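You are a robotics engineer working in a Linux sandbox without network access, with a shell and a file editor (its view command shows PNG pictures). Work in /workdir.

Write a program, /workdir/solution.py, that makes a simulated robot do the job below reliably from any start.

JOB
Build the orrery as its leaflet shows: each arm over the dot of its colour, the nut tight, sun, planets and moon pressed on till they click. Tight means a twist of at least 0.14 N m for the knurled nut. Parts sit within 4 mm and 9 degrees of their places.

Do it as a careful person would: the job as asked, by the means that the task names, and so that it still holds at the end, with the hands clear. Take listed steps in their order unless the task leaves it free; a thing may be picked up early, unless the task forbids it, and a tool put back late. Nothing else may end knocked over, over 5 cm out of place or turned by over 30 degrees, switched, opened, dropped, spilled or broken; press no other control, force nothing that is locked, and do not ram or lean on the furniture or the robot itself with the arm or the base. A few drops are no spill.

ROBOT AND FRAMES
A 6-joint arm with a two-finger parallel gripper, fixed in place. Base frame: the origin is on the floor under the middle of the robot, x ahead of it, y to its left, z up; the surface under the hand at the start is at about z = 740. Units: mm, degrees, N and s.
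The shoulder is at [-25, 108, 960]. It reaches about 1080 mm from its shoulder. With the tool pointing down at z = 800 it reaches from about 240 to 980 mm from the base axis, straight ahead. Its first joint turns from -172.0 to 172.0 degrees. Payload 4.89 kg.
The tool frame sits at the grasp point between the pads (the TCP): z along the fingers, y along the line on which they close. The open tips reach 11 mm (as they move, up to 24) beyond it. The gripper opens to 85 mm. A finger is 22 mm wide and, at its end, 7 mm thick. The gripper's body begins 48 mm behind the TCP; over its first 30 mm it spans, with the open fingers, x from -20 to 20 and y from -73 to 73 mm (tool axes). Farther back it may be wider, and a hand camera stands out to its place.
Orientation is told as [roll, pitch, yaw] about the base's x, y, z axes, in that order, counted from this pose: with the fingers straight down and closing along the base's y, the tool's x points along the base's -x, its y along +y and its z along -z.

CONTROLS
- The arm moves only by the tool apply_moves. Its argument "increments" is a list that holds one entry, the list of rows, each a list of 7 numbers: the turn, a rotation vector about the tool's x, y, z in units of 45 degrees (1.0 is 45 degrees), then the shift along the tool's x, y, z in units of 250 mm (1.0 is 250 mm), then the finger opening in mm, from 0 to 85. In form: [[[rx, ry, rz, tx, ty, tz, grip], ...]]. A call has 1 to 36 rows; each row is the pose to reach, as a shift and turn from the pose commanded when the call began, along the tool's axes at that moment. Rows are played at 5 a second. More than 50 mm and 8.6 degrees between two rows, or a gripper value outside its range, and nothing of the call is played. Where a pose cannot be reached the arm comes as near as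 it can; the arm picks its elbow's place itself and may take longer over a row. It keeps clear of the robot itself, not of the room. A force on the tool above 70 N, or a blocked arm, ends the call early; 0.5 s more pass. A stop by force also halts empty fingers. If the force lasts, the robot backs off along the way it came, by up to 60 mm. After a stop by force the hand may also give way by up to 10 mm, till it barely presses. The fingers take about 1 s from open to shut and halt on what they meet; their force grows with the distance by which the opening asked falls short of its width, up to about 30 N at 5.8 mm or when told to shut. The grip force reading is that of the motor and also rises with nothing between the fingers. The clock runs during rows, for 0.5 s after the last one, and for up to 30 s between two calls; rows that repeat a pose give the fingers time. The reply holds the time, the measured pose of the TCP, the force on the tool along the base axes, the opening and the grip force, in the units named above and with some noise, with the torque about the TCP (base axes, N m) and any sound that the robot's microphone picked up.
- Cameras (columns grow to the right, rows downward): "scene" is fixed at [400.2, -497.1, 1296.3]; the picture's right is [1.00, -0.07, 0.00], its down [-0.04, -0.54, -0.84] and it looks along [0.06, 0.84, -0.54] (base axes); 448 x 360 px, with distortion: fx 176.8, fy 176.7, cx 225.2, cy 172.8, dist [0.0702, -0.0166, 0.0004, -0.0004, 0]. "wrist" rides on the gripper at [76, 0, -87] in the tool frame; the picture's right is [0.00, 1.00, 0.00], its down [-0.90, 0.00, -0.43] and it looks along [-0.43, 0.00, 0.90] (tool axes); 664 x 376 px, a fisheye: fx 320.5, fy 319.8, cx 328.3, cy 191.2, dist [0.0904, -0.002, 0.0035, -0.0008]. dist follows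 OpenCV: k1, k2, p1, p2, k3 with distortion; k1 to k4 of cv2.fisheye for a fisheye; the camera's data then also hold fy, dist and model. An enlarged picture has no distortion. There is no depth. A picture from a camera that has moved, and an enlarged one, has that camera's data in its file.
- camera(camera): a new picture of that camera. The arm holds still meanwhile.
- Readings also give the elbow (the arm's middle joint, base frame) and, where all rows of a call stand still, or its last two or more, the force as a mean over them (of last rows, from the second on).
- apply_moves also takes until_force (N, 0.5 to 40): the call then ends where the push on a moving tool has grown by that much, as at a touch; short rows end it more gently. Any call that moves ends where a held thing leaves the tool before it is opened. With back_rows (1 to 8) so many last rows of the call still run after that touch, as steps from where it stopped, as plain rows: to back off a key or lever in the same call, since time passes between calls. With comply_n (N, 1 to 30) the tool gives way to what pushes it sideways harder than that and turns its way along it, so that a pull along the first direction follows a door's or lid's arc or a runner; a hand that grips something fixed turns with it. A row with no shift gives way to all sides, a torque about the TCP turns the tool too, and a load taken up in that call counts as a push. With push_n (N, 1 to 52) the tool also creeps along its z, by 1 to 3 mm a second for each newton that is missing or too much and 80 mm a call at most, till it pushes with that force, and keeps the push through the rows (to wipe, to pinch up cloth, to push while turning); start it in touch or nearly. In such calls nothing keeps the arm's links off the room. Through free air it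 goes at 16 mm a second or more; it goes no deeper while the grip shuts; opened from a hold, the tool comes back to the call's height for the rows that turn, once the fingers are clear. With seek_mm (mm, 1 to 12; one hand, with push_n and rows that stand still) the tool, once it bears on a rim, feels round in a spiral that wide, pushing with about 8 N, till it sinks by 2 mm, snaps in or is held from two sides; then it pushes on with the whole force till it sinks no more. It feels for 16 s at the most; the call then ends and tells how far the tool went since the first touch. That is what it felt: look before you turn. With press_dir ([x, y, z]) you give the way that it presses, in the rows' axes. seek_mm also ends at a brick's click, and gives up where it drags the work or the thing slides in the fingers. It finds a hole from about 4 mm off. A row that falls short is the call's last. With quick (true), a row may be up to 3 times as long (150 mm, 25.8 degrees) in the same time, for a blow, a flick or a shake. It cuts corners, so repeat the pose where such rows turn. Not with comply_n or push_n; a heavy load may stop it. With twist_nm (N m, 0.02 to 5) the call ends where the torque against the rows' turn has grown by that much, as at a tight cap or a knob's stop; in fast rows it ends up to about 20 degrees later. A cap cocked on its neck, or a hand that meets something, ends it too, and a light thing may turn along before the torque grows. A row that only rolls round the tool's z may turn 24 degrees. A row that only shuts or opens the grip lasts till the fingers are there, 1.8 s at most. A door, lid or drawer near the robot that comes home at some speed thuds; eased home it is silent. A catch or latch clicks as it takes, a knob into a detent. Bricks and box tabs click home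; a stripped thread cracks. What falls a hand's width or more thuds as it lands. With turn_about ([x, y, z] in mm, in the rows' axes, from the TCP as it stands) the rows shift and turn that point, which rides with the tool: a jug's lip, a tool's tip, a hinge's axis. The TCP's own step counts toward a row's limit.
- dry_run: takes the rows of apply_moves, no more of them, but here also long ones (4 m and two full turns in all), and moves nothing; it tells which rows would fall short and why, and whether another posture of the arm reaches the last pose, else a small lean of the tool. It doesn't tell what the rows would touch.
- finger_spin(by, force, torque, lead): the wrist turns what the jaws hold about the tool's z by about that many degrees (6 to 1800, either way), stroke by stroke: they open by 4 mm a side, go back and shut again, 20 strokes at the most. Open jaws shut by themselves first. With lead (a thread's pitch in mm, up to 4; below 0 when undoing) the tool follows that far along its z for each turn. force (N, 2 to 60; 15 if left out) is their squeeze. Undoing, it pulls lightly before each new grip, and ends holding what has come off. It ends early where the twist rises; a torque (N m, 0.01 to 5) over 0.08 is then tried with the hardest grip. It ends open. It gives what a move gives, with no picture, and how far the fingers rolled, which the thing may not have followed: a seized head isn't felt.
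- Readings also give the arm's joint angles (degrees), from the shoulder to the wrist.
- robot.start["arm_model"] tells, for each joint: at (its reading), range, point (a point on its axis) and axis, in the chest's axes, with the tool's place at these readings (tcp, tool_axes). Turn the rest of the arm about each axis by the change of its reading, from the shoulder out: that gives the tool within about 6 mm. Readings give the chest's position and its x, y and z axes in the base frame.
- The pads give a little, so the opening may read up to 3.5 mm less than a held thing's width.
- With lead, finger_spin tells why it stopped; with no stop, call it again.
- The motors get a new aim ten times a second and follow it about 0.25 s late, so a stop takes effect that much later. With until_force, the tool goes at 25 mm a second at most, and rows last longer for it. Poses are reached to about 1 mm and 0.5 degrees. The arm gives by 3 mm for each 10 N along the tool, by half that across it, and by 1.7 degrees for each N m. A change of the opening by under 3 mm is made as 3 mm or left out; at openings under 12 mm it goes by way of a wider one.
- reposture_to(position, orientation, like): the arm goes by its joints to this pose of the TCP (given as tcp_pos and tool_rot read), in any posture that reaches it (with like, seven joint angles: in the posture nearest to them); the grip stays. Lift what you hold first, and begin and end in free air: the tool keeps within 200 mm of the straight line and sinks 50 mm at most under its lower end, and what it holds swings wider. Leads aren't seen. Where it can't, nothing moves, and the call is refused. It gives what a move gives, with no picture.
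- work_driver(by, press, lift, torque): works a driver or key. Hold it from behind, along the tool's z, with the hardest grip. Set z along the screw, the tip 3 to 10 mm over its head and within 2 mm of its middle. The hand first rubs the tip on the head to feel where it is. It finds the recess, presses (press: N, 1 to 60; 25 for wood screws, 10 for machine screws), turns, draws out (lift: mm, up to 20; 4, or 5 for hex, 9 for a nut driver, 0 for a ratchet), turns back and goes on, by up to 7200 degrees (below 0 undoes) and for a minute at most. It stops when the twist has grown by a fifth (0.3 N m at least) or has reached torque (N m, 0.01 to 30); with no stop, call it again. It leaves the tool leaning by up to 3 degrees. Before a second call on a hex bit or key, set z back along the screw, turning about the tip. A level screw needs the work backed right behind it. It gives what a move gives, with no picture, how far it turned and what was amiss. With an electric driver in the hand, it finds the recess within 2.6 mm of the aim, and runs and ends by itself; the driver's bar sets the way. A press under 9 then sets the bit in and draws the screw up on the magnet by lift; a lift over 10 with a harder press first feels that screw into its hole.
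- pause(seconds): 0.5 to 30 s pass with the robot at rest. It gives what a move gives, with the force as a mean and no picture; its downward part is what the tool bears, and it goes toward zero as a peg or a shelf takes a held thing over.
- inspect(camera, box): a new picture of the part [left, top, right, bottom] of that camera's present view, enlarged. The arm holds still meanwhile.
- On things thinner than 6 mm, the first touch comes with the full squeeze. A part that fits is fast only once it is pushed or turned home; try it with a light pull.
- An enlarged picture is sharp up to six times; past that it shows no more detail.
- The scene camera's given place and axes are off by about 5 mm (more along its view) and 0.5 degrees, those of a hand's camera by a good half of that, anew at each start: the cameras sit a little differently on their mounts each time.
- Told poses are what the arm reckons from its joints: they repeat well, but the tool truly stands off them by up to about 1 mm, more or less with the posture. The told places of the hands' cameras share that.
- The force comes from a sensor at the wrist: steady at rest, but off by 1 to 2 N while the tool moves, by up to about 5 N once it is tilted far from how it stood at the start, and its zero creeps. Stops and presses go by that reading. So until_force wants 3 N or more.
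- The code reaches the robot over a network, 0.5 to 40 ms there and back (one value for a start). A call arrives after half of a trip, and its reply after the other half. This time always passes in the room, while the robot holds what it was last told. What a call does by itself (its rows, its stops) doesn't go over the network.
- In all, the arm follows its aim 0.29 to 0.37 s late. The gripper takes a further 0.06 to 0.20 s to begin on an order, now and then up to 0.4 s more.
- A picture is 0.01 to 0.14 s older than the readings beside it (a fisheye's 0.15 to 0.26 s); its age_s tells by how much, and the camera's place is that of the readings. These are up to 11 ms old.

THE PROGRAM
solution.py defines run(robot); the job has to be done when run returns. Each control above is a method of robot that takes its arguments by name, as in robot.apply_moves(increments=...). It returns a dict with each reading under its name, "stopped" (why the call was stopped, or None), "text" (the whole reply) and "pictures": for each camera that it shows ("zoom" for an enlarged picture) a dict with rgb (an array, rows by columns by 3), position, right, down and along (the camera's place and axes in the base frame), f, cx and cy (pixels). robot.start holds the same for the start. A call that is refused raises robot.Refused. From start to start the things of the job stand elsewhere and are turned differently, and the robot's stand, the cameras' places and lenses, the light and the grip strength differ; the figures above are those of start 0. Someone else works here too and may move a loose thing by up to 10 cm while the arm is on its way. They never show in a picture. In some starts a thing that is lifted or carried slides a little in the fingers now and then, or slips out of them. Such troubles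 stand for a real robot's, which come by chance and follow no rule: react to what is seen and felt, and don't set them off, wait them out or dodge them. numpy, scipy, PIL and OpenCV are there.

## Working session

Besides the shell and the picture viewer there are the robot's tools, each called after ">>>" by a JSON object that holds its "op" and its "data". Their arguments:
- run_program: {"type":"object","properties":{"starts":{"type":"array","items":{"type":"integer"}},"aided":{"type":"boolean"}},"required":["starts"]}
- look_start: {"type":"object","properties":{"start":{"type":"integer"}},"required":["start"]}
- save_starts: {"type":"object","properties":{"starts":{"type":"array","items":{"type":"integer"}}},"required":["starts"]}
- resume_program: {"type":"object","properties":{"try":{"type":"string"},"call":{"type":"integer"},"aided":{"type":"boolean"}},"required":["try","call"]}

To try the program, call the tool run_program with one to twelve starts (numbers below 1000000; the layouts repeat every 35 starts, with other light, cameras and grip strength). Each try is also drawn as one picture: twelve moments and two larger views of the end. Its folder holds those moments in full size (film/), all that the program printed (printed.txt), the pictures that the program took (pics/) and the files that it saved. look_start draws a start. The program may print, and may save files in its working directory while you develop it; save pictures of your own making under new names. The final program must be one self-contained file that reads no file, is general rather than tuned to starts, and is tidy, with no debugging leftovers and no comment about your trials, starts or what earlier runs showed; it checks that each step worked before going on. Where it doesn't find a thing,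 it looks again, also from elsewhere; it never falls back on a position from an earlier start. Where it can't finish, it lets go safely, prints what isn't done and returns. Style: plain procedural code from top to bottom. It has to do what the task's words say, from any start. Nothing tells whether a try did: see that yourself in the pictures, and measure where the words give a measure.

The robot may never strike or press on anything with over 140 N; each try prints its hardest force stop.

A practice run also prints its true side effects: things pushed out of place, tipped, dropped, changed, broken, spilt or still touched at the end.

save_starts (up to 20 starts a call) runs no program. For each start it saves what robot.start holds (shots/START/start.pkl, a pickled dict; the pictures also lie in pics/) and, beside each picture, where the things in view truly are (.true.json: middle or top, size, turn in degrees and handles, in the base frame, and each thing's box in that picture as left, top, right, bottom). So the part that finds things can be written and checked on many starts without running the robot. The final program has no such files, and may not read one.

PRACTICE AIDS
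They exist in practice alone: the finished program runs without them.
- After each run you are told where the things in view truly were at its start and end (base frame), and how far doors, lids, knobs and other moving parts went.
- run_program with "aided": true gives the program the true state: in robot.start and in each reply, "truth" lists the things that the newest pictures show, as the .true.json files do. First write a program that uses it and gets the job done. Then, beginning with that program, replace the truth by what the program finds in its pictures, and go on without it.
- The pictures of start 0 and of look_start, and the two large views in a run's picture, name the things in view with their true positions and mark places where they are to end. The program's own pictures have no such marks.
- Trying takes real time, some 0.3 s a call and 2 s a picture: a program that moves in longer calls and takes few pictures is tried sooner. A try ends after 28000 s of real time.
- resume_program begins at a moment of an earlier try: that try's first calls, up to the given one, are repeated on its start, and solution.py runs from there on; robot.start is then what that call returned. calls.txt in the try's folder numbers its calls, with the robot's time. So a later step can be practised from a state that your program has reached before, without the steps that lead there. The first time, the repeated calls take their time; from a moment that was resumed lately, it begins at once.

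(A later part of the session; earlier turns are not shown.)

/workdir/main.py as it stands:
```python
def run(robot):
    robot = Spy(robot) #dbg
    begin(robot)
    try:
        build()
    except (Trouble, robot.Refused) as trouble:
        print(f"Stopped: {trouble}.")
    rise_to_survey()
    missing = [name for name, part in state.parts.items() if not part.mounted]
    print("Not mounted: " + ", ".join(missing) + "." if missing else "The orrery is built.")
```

View /tmp/m.png

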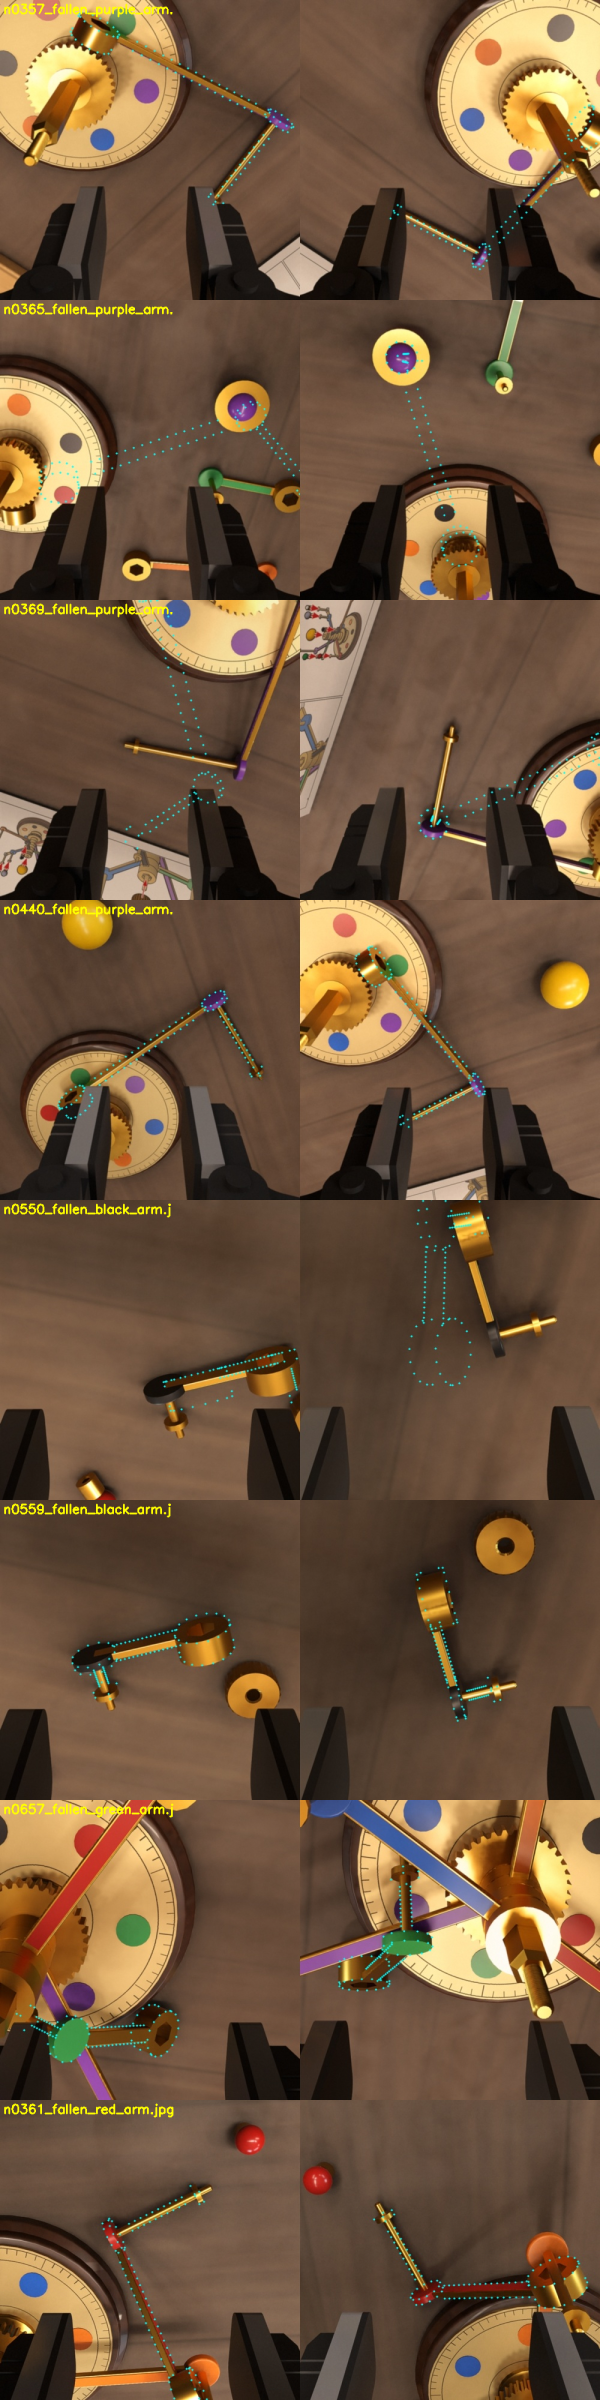

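```bash
cd /workdir; ls; wc -l src/*; cat build.py ed.py
```

```text
base.pkl
build.py
cal1.py
collect.py
dev.py
devlog.py
ed.py
explore1.py
fake.py
fake2.py
lib.py
m1.py
m2.py
m3.py
m4.py
m5.py
m_drop.py
m_inject.py
main.py
mh.py
mm.py
mont.py
mot.py
mount.pkl
pics
runs
shots
show.py
solution.py
src
start0
t_ball.py
t_base.py
t_cal.py
t_col.py
t_det.py
t_dots.py
t_fall.py
t_fit.py
t_hex.py
t_map.py
t_mem.py
t_one.py
t_pin.py
t_pl.py
t_rank.py
t_reach.py
t_right.py
t_surv.py
t_x.py
   40 src/a_head.py
   47 src/b_geom.py
  128 src/c_arm.py
   95 src/d_cam.py
  225 src/e_fit.py
  105 src/f_base.py
  240 src/g_parts.py
  139 src/g_qfallen.py
  138 src/h_map.py
   78 src/i_move.py
  218 src/j_find.py
  230 src/k_grip.py
  261 src/l_mount.py
   59 src/y_begin.py
 2003 total
"""build.py [final|main.py]: src/[a-y]_*.py (+ devlog) + main.py -> solution.py"""
import sys,glob
final=sys.argv[1:]==['final']
s=''.join(open(f).read() for f in sorted(glob.glob('src/[a-y]_*.py')))
if not final: s+=open('devlog.py').read()
s+=open(sys.argv[1] if sys.argv[1:] and not final else 'main.py').read()
if final: s=''.join(l for l in s.splitlines(True) if not l.rstrip().endswith('#dbg'))
open('solution.py','w').write(s)
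def sub(f,a,b):
    f='/workdir/src/'+f
    s=open(f).read(); assert s.count(a)==1,(f,a,s.count(a)); open(f,'w').write(s.replace(a,b))
```

```bash
cd /workdir; cat src/a_head.py src/b_geom.py src/c_arm.py src/d_cam.py
```

```text
"""Builds the orrery: gear, six arms, nut, then sun, planets and moon.

Lengths are in mm and angles in degrees, in the robot's base frame. A pose of the tool is a
position p and a matrix R whose columns are the tool's axes.
"""
from copy import copy
from functools import lru_cache
from types import SimpleNamespace as Record

import cv2
import numpy as np
from scipy.optimize import least_squares, linear_sum_assignment
from scipy.spatial import KDTree
from scipy.spatial.transform import Rotation

UP = np.array([0.0, 0.0, 1.0])
TOOL_DOWN = np.diag([-1.0, 1.0, -1.0])

TABLE = 740.0
DIAL, SEAT, HEX_TOP, PIN_TOP, THREAD_TOP = TABLE + np.array([23.0, 40.0, 125.0, 142.0, 145.0])
DOT_CIRCLE, DOT_RADIUS = 47.0, 8.5
HUB_RADIUS, HOLE_FLATS, BAR_HEIGHT, FOOT_RADIUS = 13.0, 12.4, 4.0, 10.5
SLEEVE, PIN_LENGTH = 9.6, 8.5

# The arms in the leaflet's order: how far out their posts stand, and how high they are.
ARMS = {"purple": (142.0, 92.0), "orange": (122.0, 80.0), "red": (102.0, 68.0),
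        "blue": (84.5, 56.0), "green": (68.0, 43.0), "black": (52.0, 31.0)}
MOON_POST = 116.0
# The spheres: colour and radius of the ball.
SPHERES = {"black planet": ("black", 7.0), "green planet": ("green", 10.0), "moon": ("white", 6.0),
           "blue planet": ("blue", 10.5), "red planet": ("red", 8.0), "orange planet": ("orange", 15.0),
           "purple planet": ("purple", 11.0), "sun": ("yellow", 18.0)}

state = Record()


class Trouble(Exception):
    """A step that did not work; the text says why."""


# ---------------------------------------------------------------- geometry

def unit(v):
    v = np.asarray(v, float)
    return v / np.maximum(np.linalg.norm(v, axis=-1, keepdims=True), 1e-12)


def length(v):
    return np.linalg.norm(v, axis=-1)


def heading(degrees):
    """The level unit vector(s) at this bearing."""
    a = np.radians(degrees)
    return np.stack([np.cos(a), np.sin(a), np.zeros_like(a)], -1)


def bearing(v):
    return np.degrees(np.arctan2(v[1], v[0]))


def wrapped(degrees, period=360.0):
    return (degrees + period / 2) % period - period / 2


def turn(axis, degrees):
    return Rotation.from_rotvec(unit(axis) * degrees, degrees=True).as_matrix()


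def angle_between(a, b):
    return np.degrees(np.arccos(np.clip(unit(a) @ unit(b), -1, 1)))


def swing(a, b):
    """The smallest rotation that takes direction a to direction b."""
    return turn(np.cross(a, b), angle_between(a, b))


def at_height(p, z):
    return np.array([p[0], p[1], z], float)


def tool_frame(yaw, lean=0.0):
    """Fingers down, the camera looking towards yaw; a positive lean takes the camera up over the tips."""
    return turn(UP, yaw) @ turn([0, 1, 0], lean) @ TOOL_DOWN


# ---------------------------------------------------------------- the arm

def read_arm_model(start):
    """Link lengths and joint ranges of the arm."""
    model = start["arm_model"]
    point = np.array(model["point"]) + start["chest position"]
    side = np.array(model["axis"][1])
    down = np.array(model["tool_axes"])[:, 2]
    wrist = point[6] + down * ((point[5] - point[6]) @ down)

    def flat(v):
        return length(v - side * (v @ side))

    return Record(origin=point[0], upper=flat(point[3] - point[1]), fore=flat(point[4] - point[3]),
                  knuckle=flat(wrist - point[4]), offset=(wrist - point[0]) @ side,
                  inset=(wrist - point[4]) @ side,
                  hand=length(np.array(model["tcp"]) + start["chest position"] - wrist),
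                  ranges=np.array(model["range"])[[0, 1, 3, 4, 5, 6]])


def posture(p, R):
    """Joint angles for a pose, the slack left in reach, and points along the wrist and forearm."""
    arm, z = state.arm, R[:, 2]
    wrist = p - arm.hand * z
    v = wrist - arm.origin
    pan = bearing(v) - np.degrees(np.arcsin(min(1.0, arm.offset / max(length(v[:2]), 1e-6))))
    out, side = heading(pan), heading(pan + 90)
    ahead = unit(np.cross(z, side))
    knuckle = wrist - arm.knuckle * ahead
    far, high = (knuckle - arm.origin) @ out, knuckle[2] - arm.origin[2]
    span = np.hypot(far, high)
    bend = np.arccos(np.clip((span ** 2 - arm.upper ** 2 - arm.fore ** 2) / (2 * arm.upper * arm.fore), -1, 1))
    lift = np.arctan2(far, high) - np.arctan2(arm.fore * np.sin(bend), arm.upper + arm.fore * np.cos(bend))
    pitch = np.degrees(lift + bend - np.arctan2(ahead @ out, ahead[2])) + 90
    roll = np.degrees(np.arctan2(np.cross(ahead, -R[:, 0]) @ z, -R[:, 0] @ ahead))
    joints = np.array([pan, np.degrees(lift), np.degrees(bend), pitch, angle_between(z, side), roll])
    elbow = arm.origin + arm.upper * (np.sin(lift) * out + np.cos(lift) * UP) + (arm.offset - arm.inset) * side
    return Record(joints=joints, slack=arm.upper + arm.fore - span, ahead=ahead,
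                  chain=np.array([wrist, knuckle, knuckle - arm.inset * side, elbow]))


def pan_of(point):
    return bearing(point - state.arm.origin)


def reachable(p, R, slack=6.0):
    pose = posture(p, R)
    low, high = state.arm.ranges.T
    margin = np.array([3, 3, 3, 3, 3, 2.5])
    clear_of_stand = length((p - state.arm.origin)[:2]) > np.interp(pan_of(p), [45, 75], [300, 375])
    return bool(pose.slack > slack and clear_of_stand and np.all(pose.joints > low + margin)
                and np.all(pose.joints < high - margin) and 18 < pose.joints[4] < 162)


def between(p0, R0, p1, R1, share):
    """A pose on the straight way between two poses, on which the last joint turns evenly."""
    p = p0 + (p1 - p0) * share
    R = turn(np.cross(R0[:, 2], R1[:, 2]), angle_between(R0[:, 2], R1[:, 2]) * share) @ R0
    roll = posture(p0, R0).joints[5] * (1 - share) + posture(p1, R1).joints[5] * share
    return p, turn(R[:, 2], roll - posture(p, R).joints[5]) @ R


def take_readings(reply, asked=None):
    """Notes a reply, and where the arm now aims: near the asked pose if it got there, else where it stands."""
    state.reply = reply
    state.p = np.array(reply["tcp_pos"], float)
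    state.R = Rotation.from_euler("xyz", reply["tool_rot"], degrees=True).as_matrix() @ TOOL_DOWN
    state.width = reply["grip_width"]
    state.force = np.array(reply.get("mean force", reply["ft_force"]), float)
    state.heard += str(reply.get("heard", ""))
    state.aim = state.p, state.R
    if asked is not None and length(asked[0] - state.p) < 1.6:
        slip = Rotation.from_matrix(state.R @ asked[1].T).as_rotvec()
        state.aim = asked[0] + 0.25 * (state.p - asked[0]), Rotation.from_rotvec(0.4 * slip).as_matrix() @ asked[1]
    return reply


def play(poses, **options):
    """Plays poses, one a row. Tells whether all of them were played."""
    p0, R0 = state.aim
    rows = [[*Rotation.from_matrix(R0.T @ R).as_rotvec(degrees=True) / 45, *R0.T @ (p - p0) / 250, state.grip]
            for p, R in poses]
    if "press_dir" in options:
        options["press_dir"] = (R0.T @ options["press_dir"]).tolist()
    reply = state.robot.apply_moves(increments=[np.array(rows).tolist()], **options)
    done = not reply["stopped"] and "out of reach" not in reply["text"]
    take_readings(reply, poses[-1] if done and "push_n" not in options and "comply_n" not in options else None)
    part = state.held
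    if part and state.width < 6:
        part.at, part.fell, state.held = at_height(state.p, TABLE), True, None
        raise Trouble(f"the {part.name} is no longer in the fingers")
    return done


def straight_way(p0, R0, p1, R1, step):
    """Poses on the way between two poses, both included, at most step mm and one row's turn apart."""
    count = max(1, int(np.ceil(length(p1 - p0) / step)))
    while True:
        poses = [between(p0, R0, p1, R1, i / count) for i in range(count + 1)]
        largest = np.degrees(max(Rotation.from_matrix(a[1].T @ b[1]).magnitude() for a, b in zip(poses, poses[1:])))
        if largest < 7.8:
            return poses
        count = int(count * largest / 7.8) + 1


def follow(poses, **options):
    """Plays any number of poses and comes to rest at the last. Tells whether it got there."""
    return all(play(poses[i:i + 34] + poses[i:i + 34][-1:] * 2, **options) for i in range(0, len(poses), 34))


def move(p, R=None, step=45.0, **options):
    return follow(straight_way(*state.aim, p, state.aim[1] if R is None else R, step)[1:], **options)


def stand(rows, **options):
    return play([state.aim] * rows, **options)


def set_grip(width):
    state.grip = float(np.clip(width, 0, 85))
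    stand(2)


def tip_reach(width):
    """How far the fingertips stand out beyond the tool's point at this opening."""
    return np.sqrt(57.5 ** 2 - (width / 2 - 5.5) ** 2) - 33.0


# ---------------------------------------------------------------- pictures

def as_view(picture):
    """A picture with its camera's place, corrected for how the camera sits on its mount."""
    view = Record(rgb=picture["rgb"], told=picture, centre=np.array([picture["cx"], picture["cy"]]),
                  focal=np.array([picture["f"], picture.get("fy", picture["f"])]),
                  dist=picture.get("dist"), p=state.p, R=state.R, width=state.width)
    remount(view, state.mount)
    return view


def remount(view, mount):
    axes = np.array([view.told["right"], view.told["down"], view.told["along"]], float).T
    view.eye = view.told["position"] + axes @ mount[:3]
    view.axes = axes @ Rotation.from_rotvec(mount[3:], degrees=True).as_matrix()


def fisheye_radius(angle, k):
    return angle * (1 + angle ** 2 * (k[0] + angle ** 2 * (k[1] + angle ** 2 * (k[2] + angle ** 2 * k[3]))))


def project(view, points):
    """Pixels (column, row) of points."""
    v = (points - view.eye) @ view.axes
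    if view.dist is None:
        return v[..., :2] / np.maximum(v[..., 2:], 1e-3) * view.focal + view.centre
    off = np.maximum(length(v[..., :2]), 1e-9)
    radius = fisheye_radius(np.minimum(np.arctan2(off, v[..., 2]), 1.4), view.dist)
    return v[..., :2] * (radius / off)[..., None] * view.focal + view.centre


def rays(view, pixels):
    """Unit directions in which pixels look."""
    flat = (np.asarray(pixels, float) - view.centre) / view.focal
    off = np.maximum(length(flat), 1e-9)
    if view.dist is not None:
        angles = np.linspace(0, 1.4, 400)
        flat = flat * (np.tan(np.interp(off, fisheye_radius(angles, view.dist), angles)) / off)[..., None]
    return unit(np.concatenate([flat, np.ones_like(flat[..., :1])], -1) @ view.axes.T)


def on_level(view, pixels, z):
    """The points at height z that pixels show."""
    d = rays(view, pixels)
    return view.eye + d * ((z - view.eye[2]) / np.minimum(d[..., 2:], -1e-3))


def sample(image, pixels):
    """Image values at pixels, which may lie between whole ones."""
    flat = np.asarray(pixels, np.float32).reshape(-1, 2)
    padded = np.resize(flat, (-(-len(flat) // 1024) * 1024, 2)).reshape(-1, 1024, 2)
    values = cv2.remap(image, padded, None, cv2.INTER_LINEAR, borderMode=cv2.BORDER_REPLICATE)
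    return values.reshape(-1, *image.shape[2:])[:len(flat)].reshape(np.shape(pixels)[:-1] + image.shape[2:])


def in_picture(view, pixels, margin=0.0):
    size = np.array(view.rgb.shape[1::-1])
    return np.all((pixels >= margin) & (pixels <= size - 1 - margin), -1)


def read_camera(start):
    """The wrist camera's lens and its told place on the tool."""
    view = as_view(start["pictures"]["wrist"])
    return Record(centre=view.centre, focal=view.focal, dist=view.dist, rgb=view.rgb,
                  eye=state.R.T @ (view.eye - state.p), axes=state.R.T @ view.axes)


def camera_at(p, R):
    """The wrist camera as it would stand with the tool at this pose."""
    lens = state.lens
    return Record(centre=lens.centre, focal=lens.focal, dist=lens.dist, rgb=lens.rgb,
                  eye=p + R @ lens.eye, axes=R @ lens.axes)


def wide_view():
    return as_view(state.robot.camera(camera="wrist")["pictures"]["wrist"])


def close_view(point, radius):
    """An enlarged picture of all within radius of a point."""
    camera = camera_at(state.p, state.R)
    half = min(max(camera.focal[0] * radius / length(point - camera.eye), 40), 185)
    size = np.array(camera.rgb.shape[1::-1])
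    middle = np.clip(project(camera, point), half, size - half)
    box = [int(round(v)) for v in (*(middle - half), *(middle + half))]
    return as_view(state.robot.inspect(camera="wrist", box=box)["pictures"]["zoom"])


def viewing_pose(point, distance, yaw, lean, raised=0.0):
    """The pose from which the camera sees point, raised by so many degrees from the picture's middle."""
    R = tool_frame(yaw, lean)
    sight = state.lens.axes @ [0, -np.sin(np.radians(raised)), np.cos(np.radians(raised))]
    return point - R @ (state.lens.eye + sight * distance), R
```

```bash
cd /workdir; cat src/e_fit.py src/f_base.py
```

```text
# ---------------------------------------------------------------- fitting outlines to pictures
# An outline is an array of rows [x, y, z, tx, ty, tz, shown]: points on an edge, its direction there,
# and 0 where the thing itself hides the point.

def across(axis):
    """Two unit vectors square to axis and to each other."""
    first = unit(np.cross(axis, [0.31, 0.93, 0.17]))
    return first, np.cross(unit(axis), first)


def circle(centre, radius, axis=UP, count=40):
    u, v = across(axis)
    a = np.linspace(0, 2 * np.pi, count, endpoint=False)[:, None]
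    return np.hstack([centre + radius * (np.cos(a) * u + np.sin(a) * v), np.cos(a) * v - np.sin(a) * u, np.ones_like(a)])


def line(a, b, count=8):
    return np.hstack([np.linspace(a, b, count), np.tile([*unit(np.subtract(b, a)), 1.0], (count, 1))])


def hexagon(centre, flats, count=5):
    corners = centre + heading(30 + 60.0 * np.arange(7)) * flats / np.sqrt(3)
    return np.vstack([line(a + (b - a) * 0.15, a + (b - a) * 0.85, count) for a, b in zip(corners, corners[1:])])


def placed(outline, at, axes):
    return np.hstack([outline[:, :3] @ axes.T + at, outline[:, 3:6] @ axes.T, outline[:, 6:]])


def ball_rim(centre, radius, eye, count=48):
    back = radius / length(eye - centre)
    return circle(centre + (eye - centre) * back ** 2, radius * np.sqrt(1 - back ** 2), eye - centre, count)


def rod_sides(a, b, radius, eye, count=8):
    side = unit(np.cross(b - a, eye - a)) * radius
    return np.vstack([line(a + side, b + side, count), line(a - side, b - side, count)])


def colours(view):
    """The picture in Lab, lightly smoothed."""
    if not hasattr(view, "lab"):
        view.lab = cv2.cvtColor(cv2.GaussianBlur(view.rgb.astype(np.float32) / 255, (0, 0), 1.0), cv2.COLOR_RGB2Lab)
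    return view.lab


def outline_pixels(view, outline):
    """Where an outline falls in a picture, and its normals there."""
    pixels = project(view, outline[..., :3])
    along = unit(project(view, outline[..., :3] + 0.05 * outline[..., 3:6]) - pixels)
    return pixels, along[..., ::-1] * [1, -1]


def usable(view, outline, pixels):
    return (outline[..., 6] > 0) & shown(view, pixels)


def edge_score(view, outline, spread=1.5):
    """How well outlines (the last two axes) lie on edges of the picture, from 0 to 1."""
    lab = colours(view)
    pixels, normals = outline_pixels(view, outline)
    over = length(sample(lab, pixels + spread * normals) - sample(lab, pixels - spread * normals))
    sideways = spread * normals[..., ::-1] * [1, -1]
    along = length(sample(lab, pixels + sideways) - sample(lab, pixels - sideways))
    strength = np.maximum(over - along - 0.5, 0)
    seen = usable(view, outline, pixels)
    return (seen * strength / (strength + 4)).sum(-1) / np.maximum(seen.sum(-1), 0.5 * outline[..., 6].sum(-1) + 1)


def best_shift(views, outline_of, reach, step=0.5):
    """The level shift of at most reach that lays outline_of(view) best on the pictures' edges, and its score."""
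    grid = np.mgrid[-reach:reach + 1e-6:step, -reach:reach + 1e-6:step].reshape(2, -1).T
    shifts, scores = np.pad(grid[length(grid) <= reach], ((0, 0), (0, 5))), 0
    for view in views:
        outline = outline_of(view)
        spread = max(1.5, 0.7 * step * view.focal[0] / length(outline[0, :3] - view.eye))
        scores = scores + edge_score(view, outline + shifts[:, None], spread)
    return shifts[scores.argmax(), :3], scores.max()


def find_edges(view, outline, reach):
    """For each point of an outline, the clearest edge within reach (mm) along its normal."""
    pixels, normals = outline_pixels(view, outline)
    scale = length(outline[:, :3] - view.eye).mean() / view.focal[0]
    steps = np.linspace(-1, 1, 25) * max(reach / scale, 2.5)
    places = pixels[:, None] + normals[:, None] * steps[:, None]
    lab = colours(view)
    slope = length(sample(lab, places + normals[:, None]) - sample(lab, places - normals[:, None]))
    peaks = (slope[:, 1:-1] >= slope[:, :-2]) & (slope[:, 1:-1] > slope[:, 2:])
    merit = peaks * np.sqrt(slope[:, 1:-1]) * (1 - 0.6 * np.linspace(-1, 1, 23) ** 2)
    best, rows = merit.argmax(1) + 1, np.arange(len(pixels))
    before, peak, after = (slope[rows, best + i] for i in (-1, 0, 1))
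    offset = steps[best] + (steps[1] - steps[0]) * np.clip(0.5 * (after - before) / (2 * peak - before - after + 1e-6), -1, 1)
    weight = (merit.max(1) > 0) * usable(view, outline, pixels) * np.clip((peak - 1.2) / 4, 0, 1)
    return Record(pixels=pixels + normals * offset[:, None], normals=normals, weight=weight, scale=scale,
                  seen=usable(view, outline, pixels))


def fit_outline(views, outline_of, guess, reaches=(1.2, 0.6, 0.4), doubt=5.0):
    """Moves the parameters of outline_of(parameters, view) till it lies on the pictures' edges.

    doubt tells how far each parameter may be from the guess. Gives the parameters and the share
    of the outline that then lies on an edge.
    """
    guess = values = np.array(guess, float)
    for reach in reaches:
        found = [find_edges(view, outline_of(values, view), reach) for view in views]

        def gaps(x):
            return [((project(view, outline_of(x, view)[:, :3]) - edges.pixels) * edges.normals).sum(1) * edges.scale
                    for view, edges in zip(views, found)]

        def costs(x):
            off = np.concatenate(gaps(x)) * weight / (0.3 * reach)
            return np.r_[0.3 * reach * np.sign(off) * np.sqrt(np.log1p(off ** 2)), 0.15 * (x - guess) / doubt]

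        weight = np.concatenate([edges.weight for edges in found])
        values = least_squares(costs, values, max_nfev=12).x
    seen = np.concatenate([edges.seen for edges in found])
    near = np.abs(np.concatenate(gaps(values))) < max(0.25, 0.8 * found[0].scale)
    return values, (near & (weight > 0.25)).sum() / max(seen.sum(), 0.3 * len(seen))


def fit_anywhere(views, outline_of, at, rises, reach):
    """Fits the place of outline_of(place, view), searching about the line of sight to at, at these heights over it."""
    sight, starts = np.mean([(view.eye - at) / (view.eye - at)[2] for view in views], 0), []
    for start in at + np.outer(rises, sight):
        shift, score = best_shift(views, lambda view: outline_of(start, view), reach, reach / 13)
        starts.append((start + shift, score))
    starts = sorted(starts, key=lambda start: -start[1])[:4]
    return max((fit_outline(views, outline_of, start, (1.5, 0.9, 0.5, 0.35)) for start, _ in starts), key=lambda fit: fit[1])


def hand_boxes(width):
    """The hand as boxes in its own axes, for the finger on the +y side and the middle: (low, high) corners."""
    half, tip = width / 2, tip_reach(width)
    return [([-11, half, tip - 38], [11, half + 7.5, tip]),
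            ([-11, half + 7, tip - 38], [11, half + 12, tip - 14]),
            ([-14, half - 1, tip - 52], [14, half + 30, tip - 36]),
            ([-20, min(half, 8), -80], [20, half + 16, tip - 50 if width < 30 else -48]),
            ([-20, half - 2, -50], [20, half + 16, tip - 38])]


def finger_mask(view):
    """Where the fingers are in a picture."""
    if not hasattr(view, "fingers"):
        view.fingers = np.zeros(view.rgb.shape[:2], np.uint8)
        for mirror in ([1, 1, 1], [1, -1, 1]):
            for low, high in hand_boxes(view.width):
                corners = np.array(np.meshgrid(*zip(np.array(low) - 0.7, np.array(high) + 0.7))).reshape(3, -1).T
                pixels = project(view, view.p + (corners * mirror) @ view.R.T)
                cv2.fillConvexPoly(view.fingers, cv2.convexHull(np.clip(pixels, -9000, 9000).astype(np.int32)), 1)
    return view.fingers


def shown(view, pixels, margin=3):
    """Which pixels lie in the picture and clear of the fingers."""
    return in_picture(view, pixels, margin) & (sample(finger_mask(view), pixels) == 0)


def level_grid(corner, count, step, z):
    """Points of a square grid; x grows along a row and y from row to row."""
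    grid, steps = np.full((count, count, 3), z, np.float32), np.arange(count) * step
    grid[..., 0], grid[..., 1] = corner[0] + steps, corner[1] + steps[:, None]
    return grid


def grid_pixels(view, grid):
    return np.concatenate([project(view, grid[i:i + 40]).astype(np.float32) for i in range(0, len(grid), 40)])


def disc(radius):
    size = 2 * int(round(radius)) + 1
    return cv2.getStructuringElement(cv2.MORPH_ELLIPSE, (size, size))


def from_above(views, image_of, grid):
    """For each view: the window of a level grid that it covers, image_of(view) laid out there, and what is shown."""
    for view in views:
        x, y, width, height = 8 * np.array(cv2.boundingRect(np.uint8(in_picture(view, project(view, grid[::8, ::8])))))
        if width:
            window = np.s_[max(y - 12, 0):y + height + 4, max(x - 12, 0):x + width + 4]
            pixels, image = grid_pixels(view, grid[window]), image_of(view)
            blur = 0.45 * length(grid[0, 1] - grid[0, 0]) * view.focal[0] / (view.eye[2] - grid[0, 0, 2])
            if blur > 1:
                image = cv2.GaussianBlur(image, (0, 0), blur)
            free = cv2.remap(1 - finger_mask(view), pixels, None, cv2.INTER_NEAREST).astype(np.float32)
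            yield window, cv2.remap(image, pixels, None, cv2.INTER_LINEAR, borderMode=cv2.BORDER_REPLICATE), free


def edge_tensor(lab):
    """For each pixel: the squared slope of the colour, and that times the cosine and sine of twice its direction."""
    dx, dy = cv2.Sobel(lab, -1, 1, 0, scale=0.25), cv2.Sobel(lab, -1, 0, 1, scale=0.25)
    xx, yy, xy = (np.einsum("ijk,ijk->ij", a, b) for a, b in ((dx, dx), (dy, dy), (dx, dy)))
    return xx + yy, xx - yy, 2 * xy


def outline_maps(views, grid, outlines):
    """For each flat outline, how well the views show it about each point of a level grid."""
    step, maps = length(grid[0, 1] - grid[0, 0]), []
    cosines, sines, count = np.zeros((3, *grid.shape[:2]), np.float32)
    for window, lab, free in from_above(views, colours, grid):
        power, cosine, sine = edge_tensor(lab)
        free = cv2.erode(free, disc(2))
        cosines[window] += cosine * free / (power + 150)
        sines[window] += sine * free / (power + 150)
        count[window] += free
    for outline in outlines:
        half = int(np.abs(outline[:, :2]).max() / step) + 2
        kernel = np.zeros((2 * half + 1, 2 * half + 1, 2), np.float32)
        column, row = (outline[:, :2] / step + half).round().astype(int).T
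        tx, ty = outline[:, 3:5].T
        np.add.at(kernel, (row, column), np.stack([ty ** 2 - tx ** 2, -2 * tx * ty], -1) / len(outline))
        maps.append(sum(cv2.filter2D(edges / np.maximum(count, 1), -1, kernel[..., i])
                        for i, edges in enumerate((cosines, sines))))
    return np.array(maps)


def peaks(scores, grid, count, least):
    """The best points of a map, with their scores."""
    rows, columns = np.nonzero((scores >= cv2.dilate(scores, disc(7))) & (scores > least))
    best = np.argsort(-scores[rows, columns])[:count]
    return [(grid[rows[i], columns[i]].astype(float), scores[rows[i], columns[i]]) for i in best]


# ---------------------------------------------------------------- colours

HUES = {"red": (-10, 20, 0.5), "purple": (52, 30, 0.22), "blue": (128, 32, 0.18), "green": (-140, 27, 0.28),
        "orange": (-51, 15, 0.6), "yellow": (-84, 15, 0.65), "brass": (-72, 32, 0.45)}
WHITE_TINT = np.array([-0.25, 0.2])


def log_colours(view):
    logs = np.log(cv2.GaussianBlur(view.rgb.astype(np.float32), (0, 0), 0.8) + 6)
    return np.dstack([logs[..., 0] - logs[..., 1], logs[..., 2] - logs[..., 1], logs.mean(-1)])


def tints(view):
    """For each pixel: how much redder, bluer and brighter it is than the table (logarithms)."""
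    if not hasattr(view, "tint"):
        view.tint = log_colours(view) - state.wood
        wood = (length(view.tint[..., :2]) < 0.05) & (np.abs(view.tint[..., 2]) < 0.6)
        if wood.mean() > 0.12:
            view.tint[..., 2] -= np.median(view.tint[wood, 2])
    return view.tint


def likeness(tint, colour):
    """How much tints look like a colour, from 0 to 1."""
    off = tint[..., :2] - WHITE_TINT
    if colour in ("black", "white"):
        shade = -0.35 - tint[..., 2] if colour == "black" else tint[..., 2] - 0.3
        return (np.clip(shade / 0.25, 0, 1) * np.clip((0.42 - length(off)) / 0.12, 0, 1)).astype(np.float32)
    hue, spread, least = HUES[colour]
    wrong = np.abs(wrapped(np.degrees(np.arctan2(off[..., 1], off[..., 0])) - hue))
    return (np.clip((length(off) - least) / 0.15, 0, 1) * np.clip((spread - wrong) / 8, 0, 1)).astype(np.float32)


def tints_at(views, points):
    """The tints of points in all views that show them."""
    return np.vstack([sample(tints(view), pixels)[shown(view, pixels)]
                      for view in views for pixels in [project(view, points)]])


def colour_costs(samples):
    """For each colour of the arms, how badly it fits tints of which glare may have paled many."""
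    off = samples[:, :2] - WHITE_TINT
    vivid = np.median(off[length(off) >= np.median(length(off))], 0)
    costs = {colour: abs(wrapped(bearing(vivid) - hue)) / 25 + 4 * max(0.0, 1.4 * least - length(vivid))
             for colour, (hue, _, least) in HUES.items()}
    return np.array([costs.get(colour, 2.5 * length(np.median(off, 0))) for colour in ARMS])


# ---------------------------------------------------------------- the base and the camera's mount

def dial_outline(place, view=None):
    """The six dots of a dial at place = (x, y, yaw). A fourth number tells how much higher than it is the dial seems."""
    middle = at_height(place, DIAL + sum(place[3:]))
    return np.vstack([circle(middle + heading(place[2] + 60 * k) * DOT_CIRCLE, DOT_RADIUS, count=24) for k in range(6)])


def fit_dial(view, place, reach):
    shift, _ = best_shift([view], lambda _: dial_outline(place), reach, 1.0)
    return fit_outline([view], dial_outline, [*(place[:2] + shift[:2]), *place[2:]], (2.5, 1.5, 1.0, 0.6), doubt=10.0)


def spot_dial(view, middle, radius):
    """The place of the dial within radius of middle, if the view shows it."""
    grid = level_grid(middle[:2] - radius, int(radius / 0.75), 1.5, DIAL)
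    yaws = np.arange(0.0, 60.0, 4.0)
    maps = outline_maps([view], grid, [dial_outline([0, 0, yaw]) for yaw in yaws])
    for point, _ in peaks(maps.max(0), grid, 3, 0.15):
        column, row = ((point - grid[0, 0])[:2] / 1.5).round().astype(int)
        place, quality = fit_dial(view, np.r_[point[:2], yaws[maps[:, row, column].argmax()]], 2)
        if quality > 0.55:
            return place
    return None


def dot_costs(views, place):
    """For each dot of a dial, how badly each colour fits it, in the views in which the column does not hide it."""
    costs, rises = [], np.arange(0, THREAD_TOP - DIAL, 4.0)
    for dot in at_height(place, DIAL) + heading(place[2] + 60 * np.arange(6)) * DOT_CIRCLE:
        sights = [dot + np.outer(rises, (view.eye - dot) / (view.eye - dot)[2]) for view in views]
        clear = [view for view, sight in zip(views, sights) if length(sight[:, :2] - place[:2]).min() > 14]
        samples = tints_at(clear, circle(dot, 5.0, count=12)[:, :3]) if clear else []
        costs.append(np.minimum(colour_costs(samples), 4.0) if len(samples) else np.zeros(6))
    return costs


def read_dots(views, place):
    """The bearing of each colour's dot, counted from the dial's yaw."""
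    return {list(ARMS)[colour]: 60.0 * k for k, colour in zip(*linear_sum_assignment(dot_costs(views, place)))}


def fit_mount(views, places):
    """How the camera sits on its mount, from views of the dial from several sides."""
    found = [find_edges(view, dial_outline(place), 0.6) for view, place in zip(views, places)]

    def gaps(x):
        outline = dial_outline(x[:3])[:, :3]
        for view in views:
            remount(view, x[3:])
        return np.concatenate([((project(view, outline) - edges.pixels) * edges.normals).sum(1) * edges.scale * edges.weight
                               for view, edges in zip(views, found)] + [x[3:6] / 30, x[6:] / 3])

    fit = least_squares(gaps, np.r_[places[-1][:3], state.mount], loss="soft_l1", f_scale=0.2)
    return fit.x[:3], fit.x[3:], np.sqrt(np.mean(gaps(fit.x) ** 2))
```

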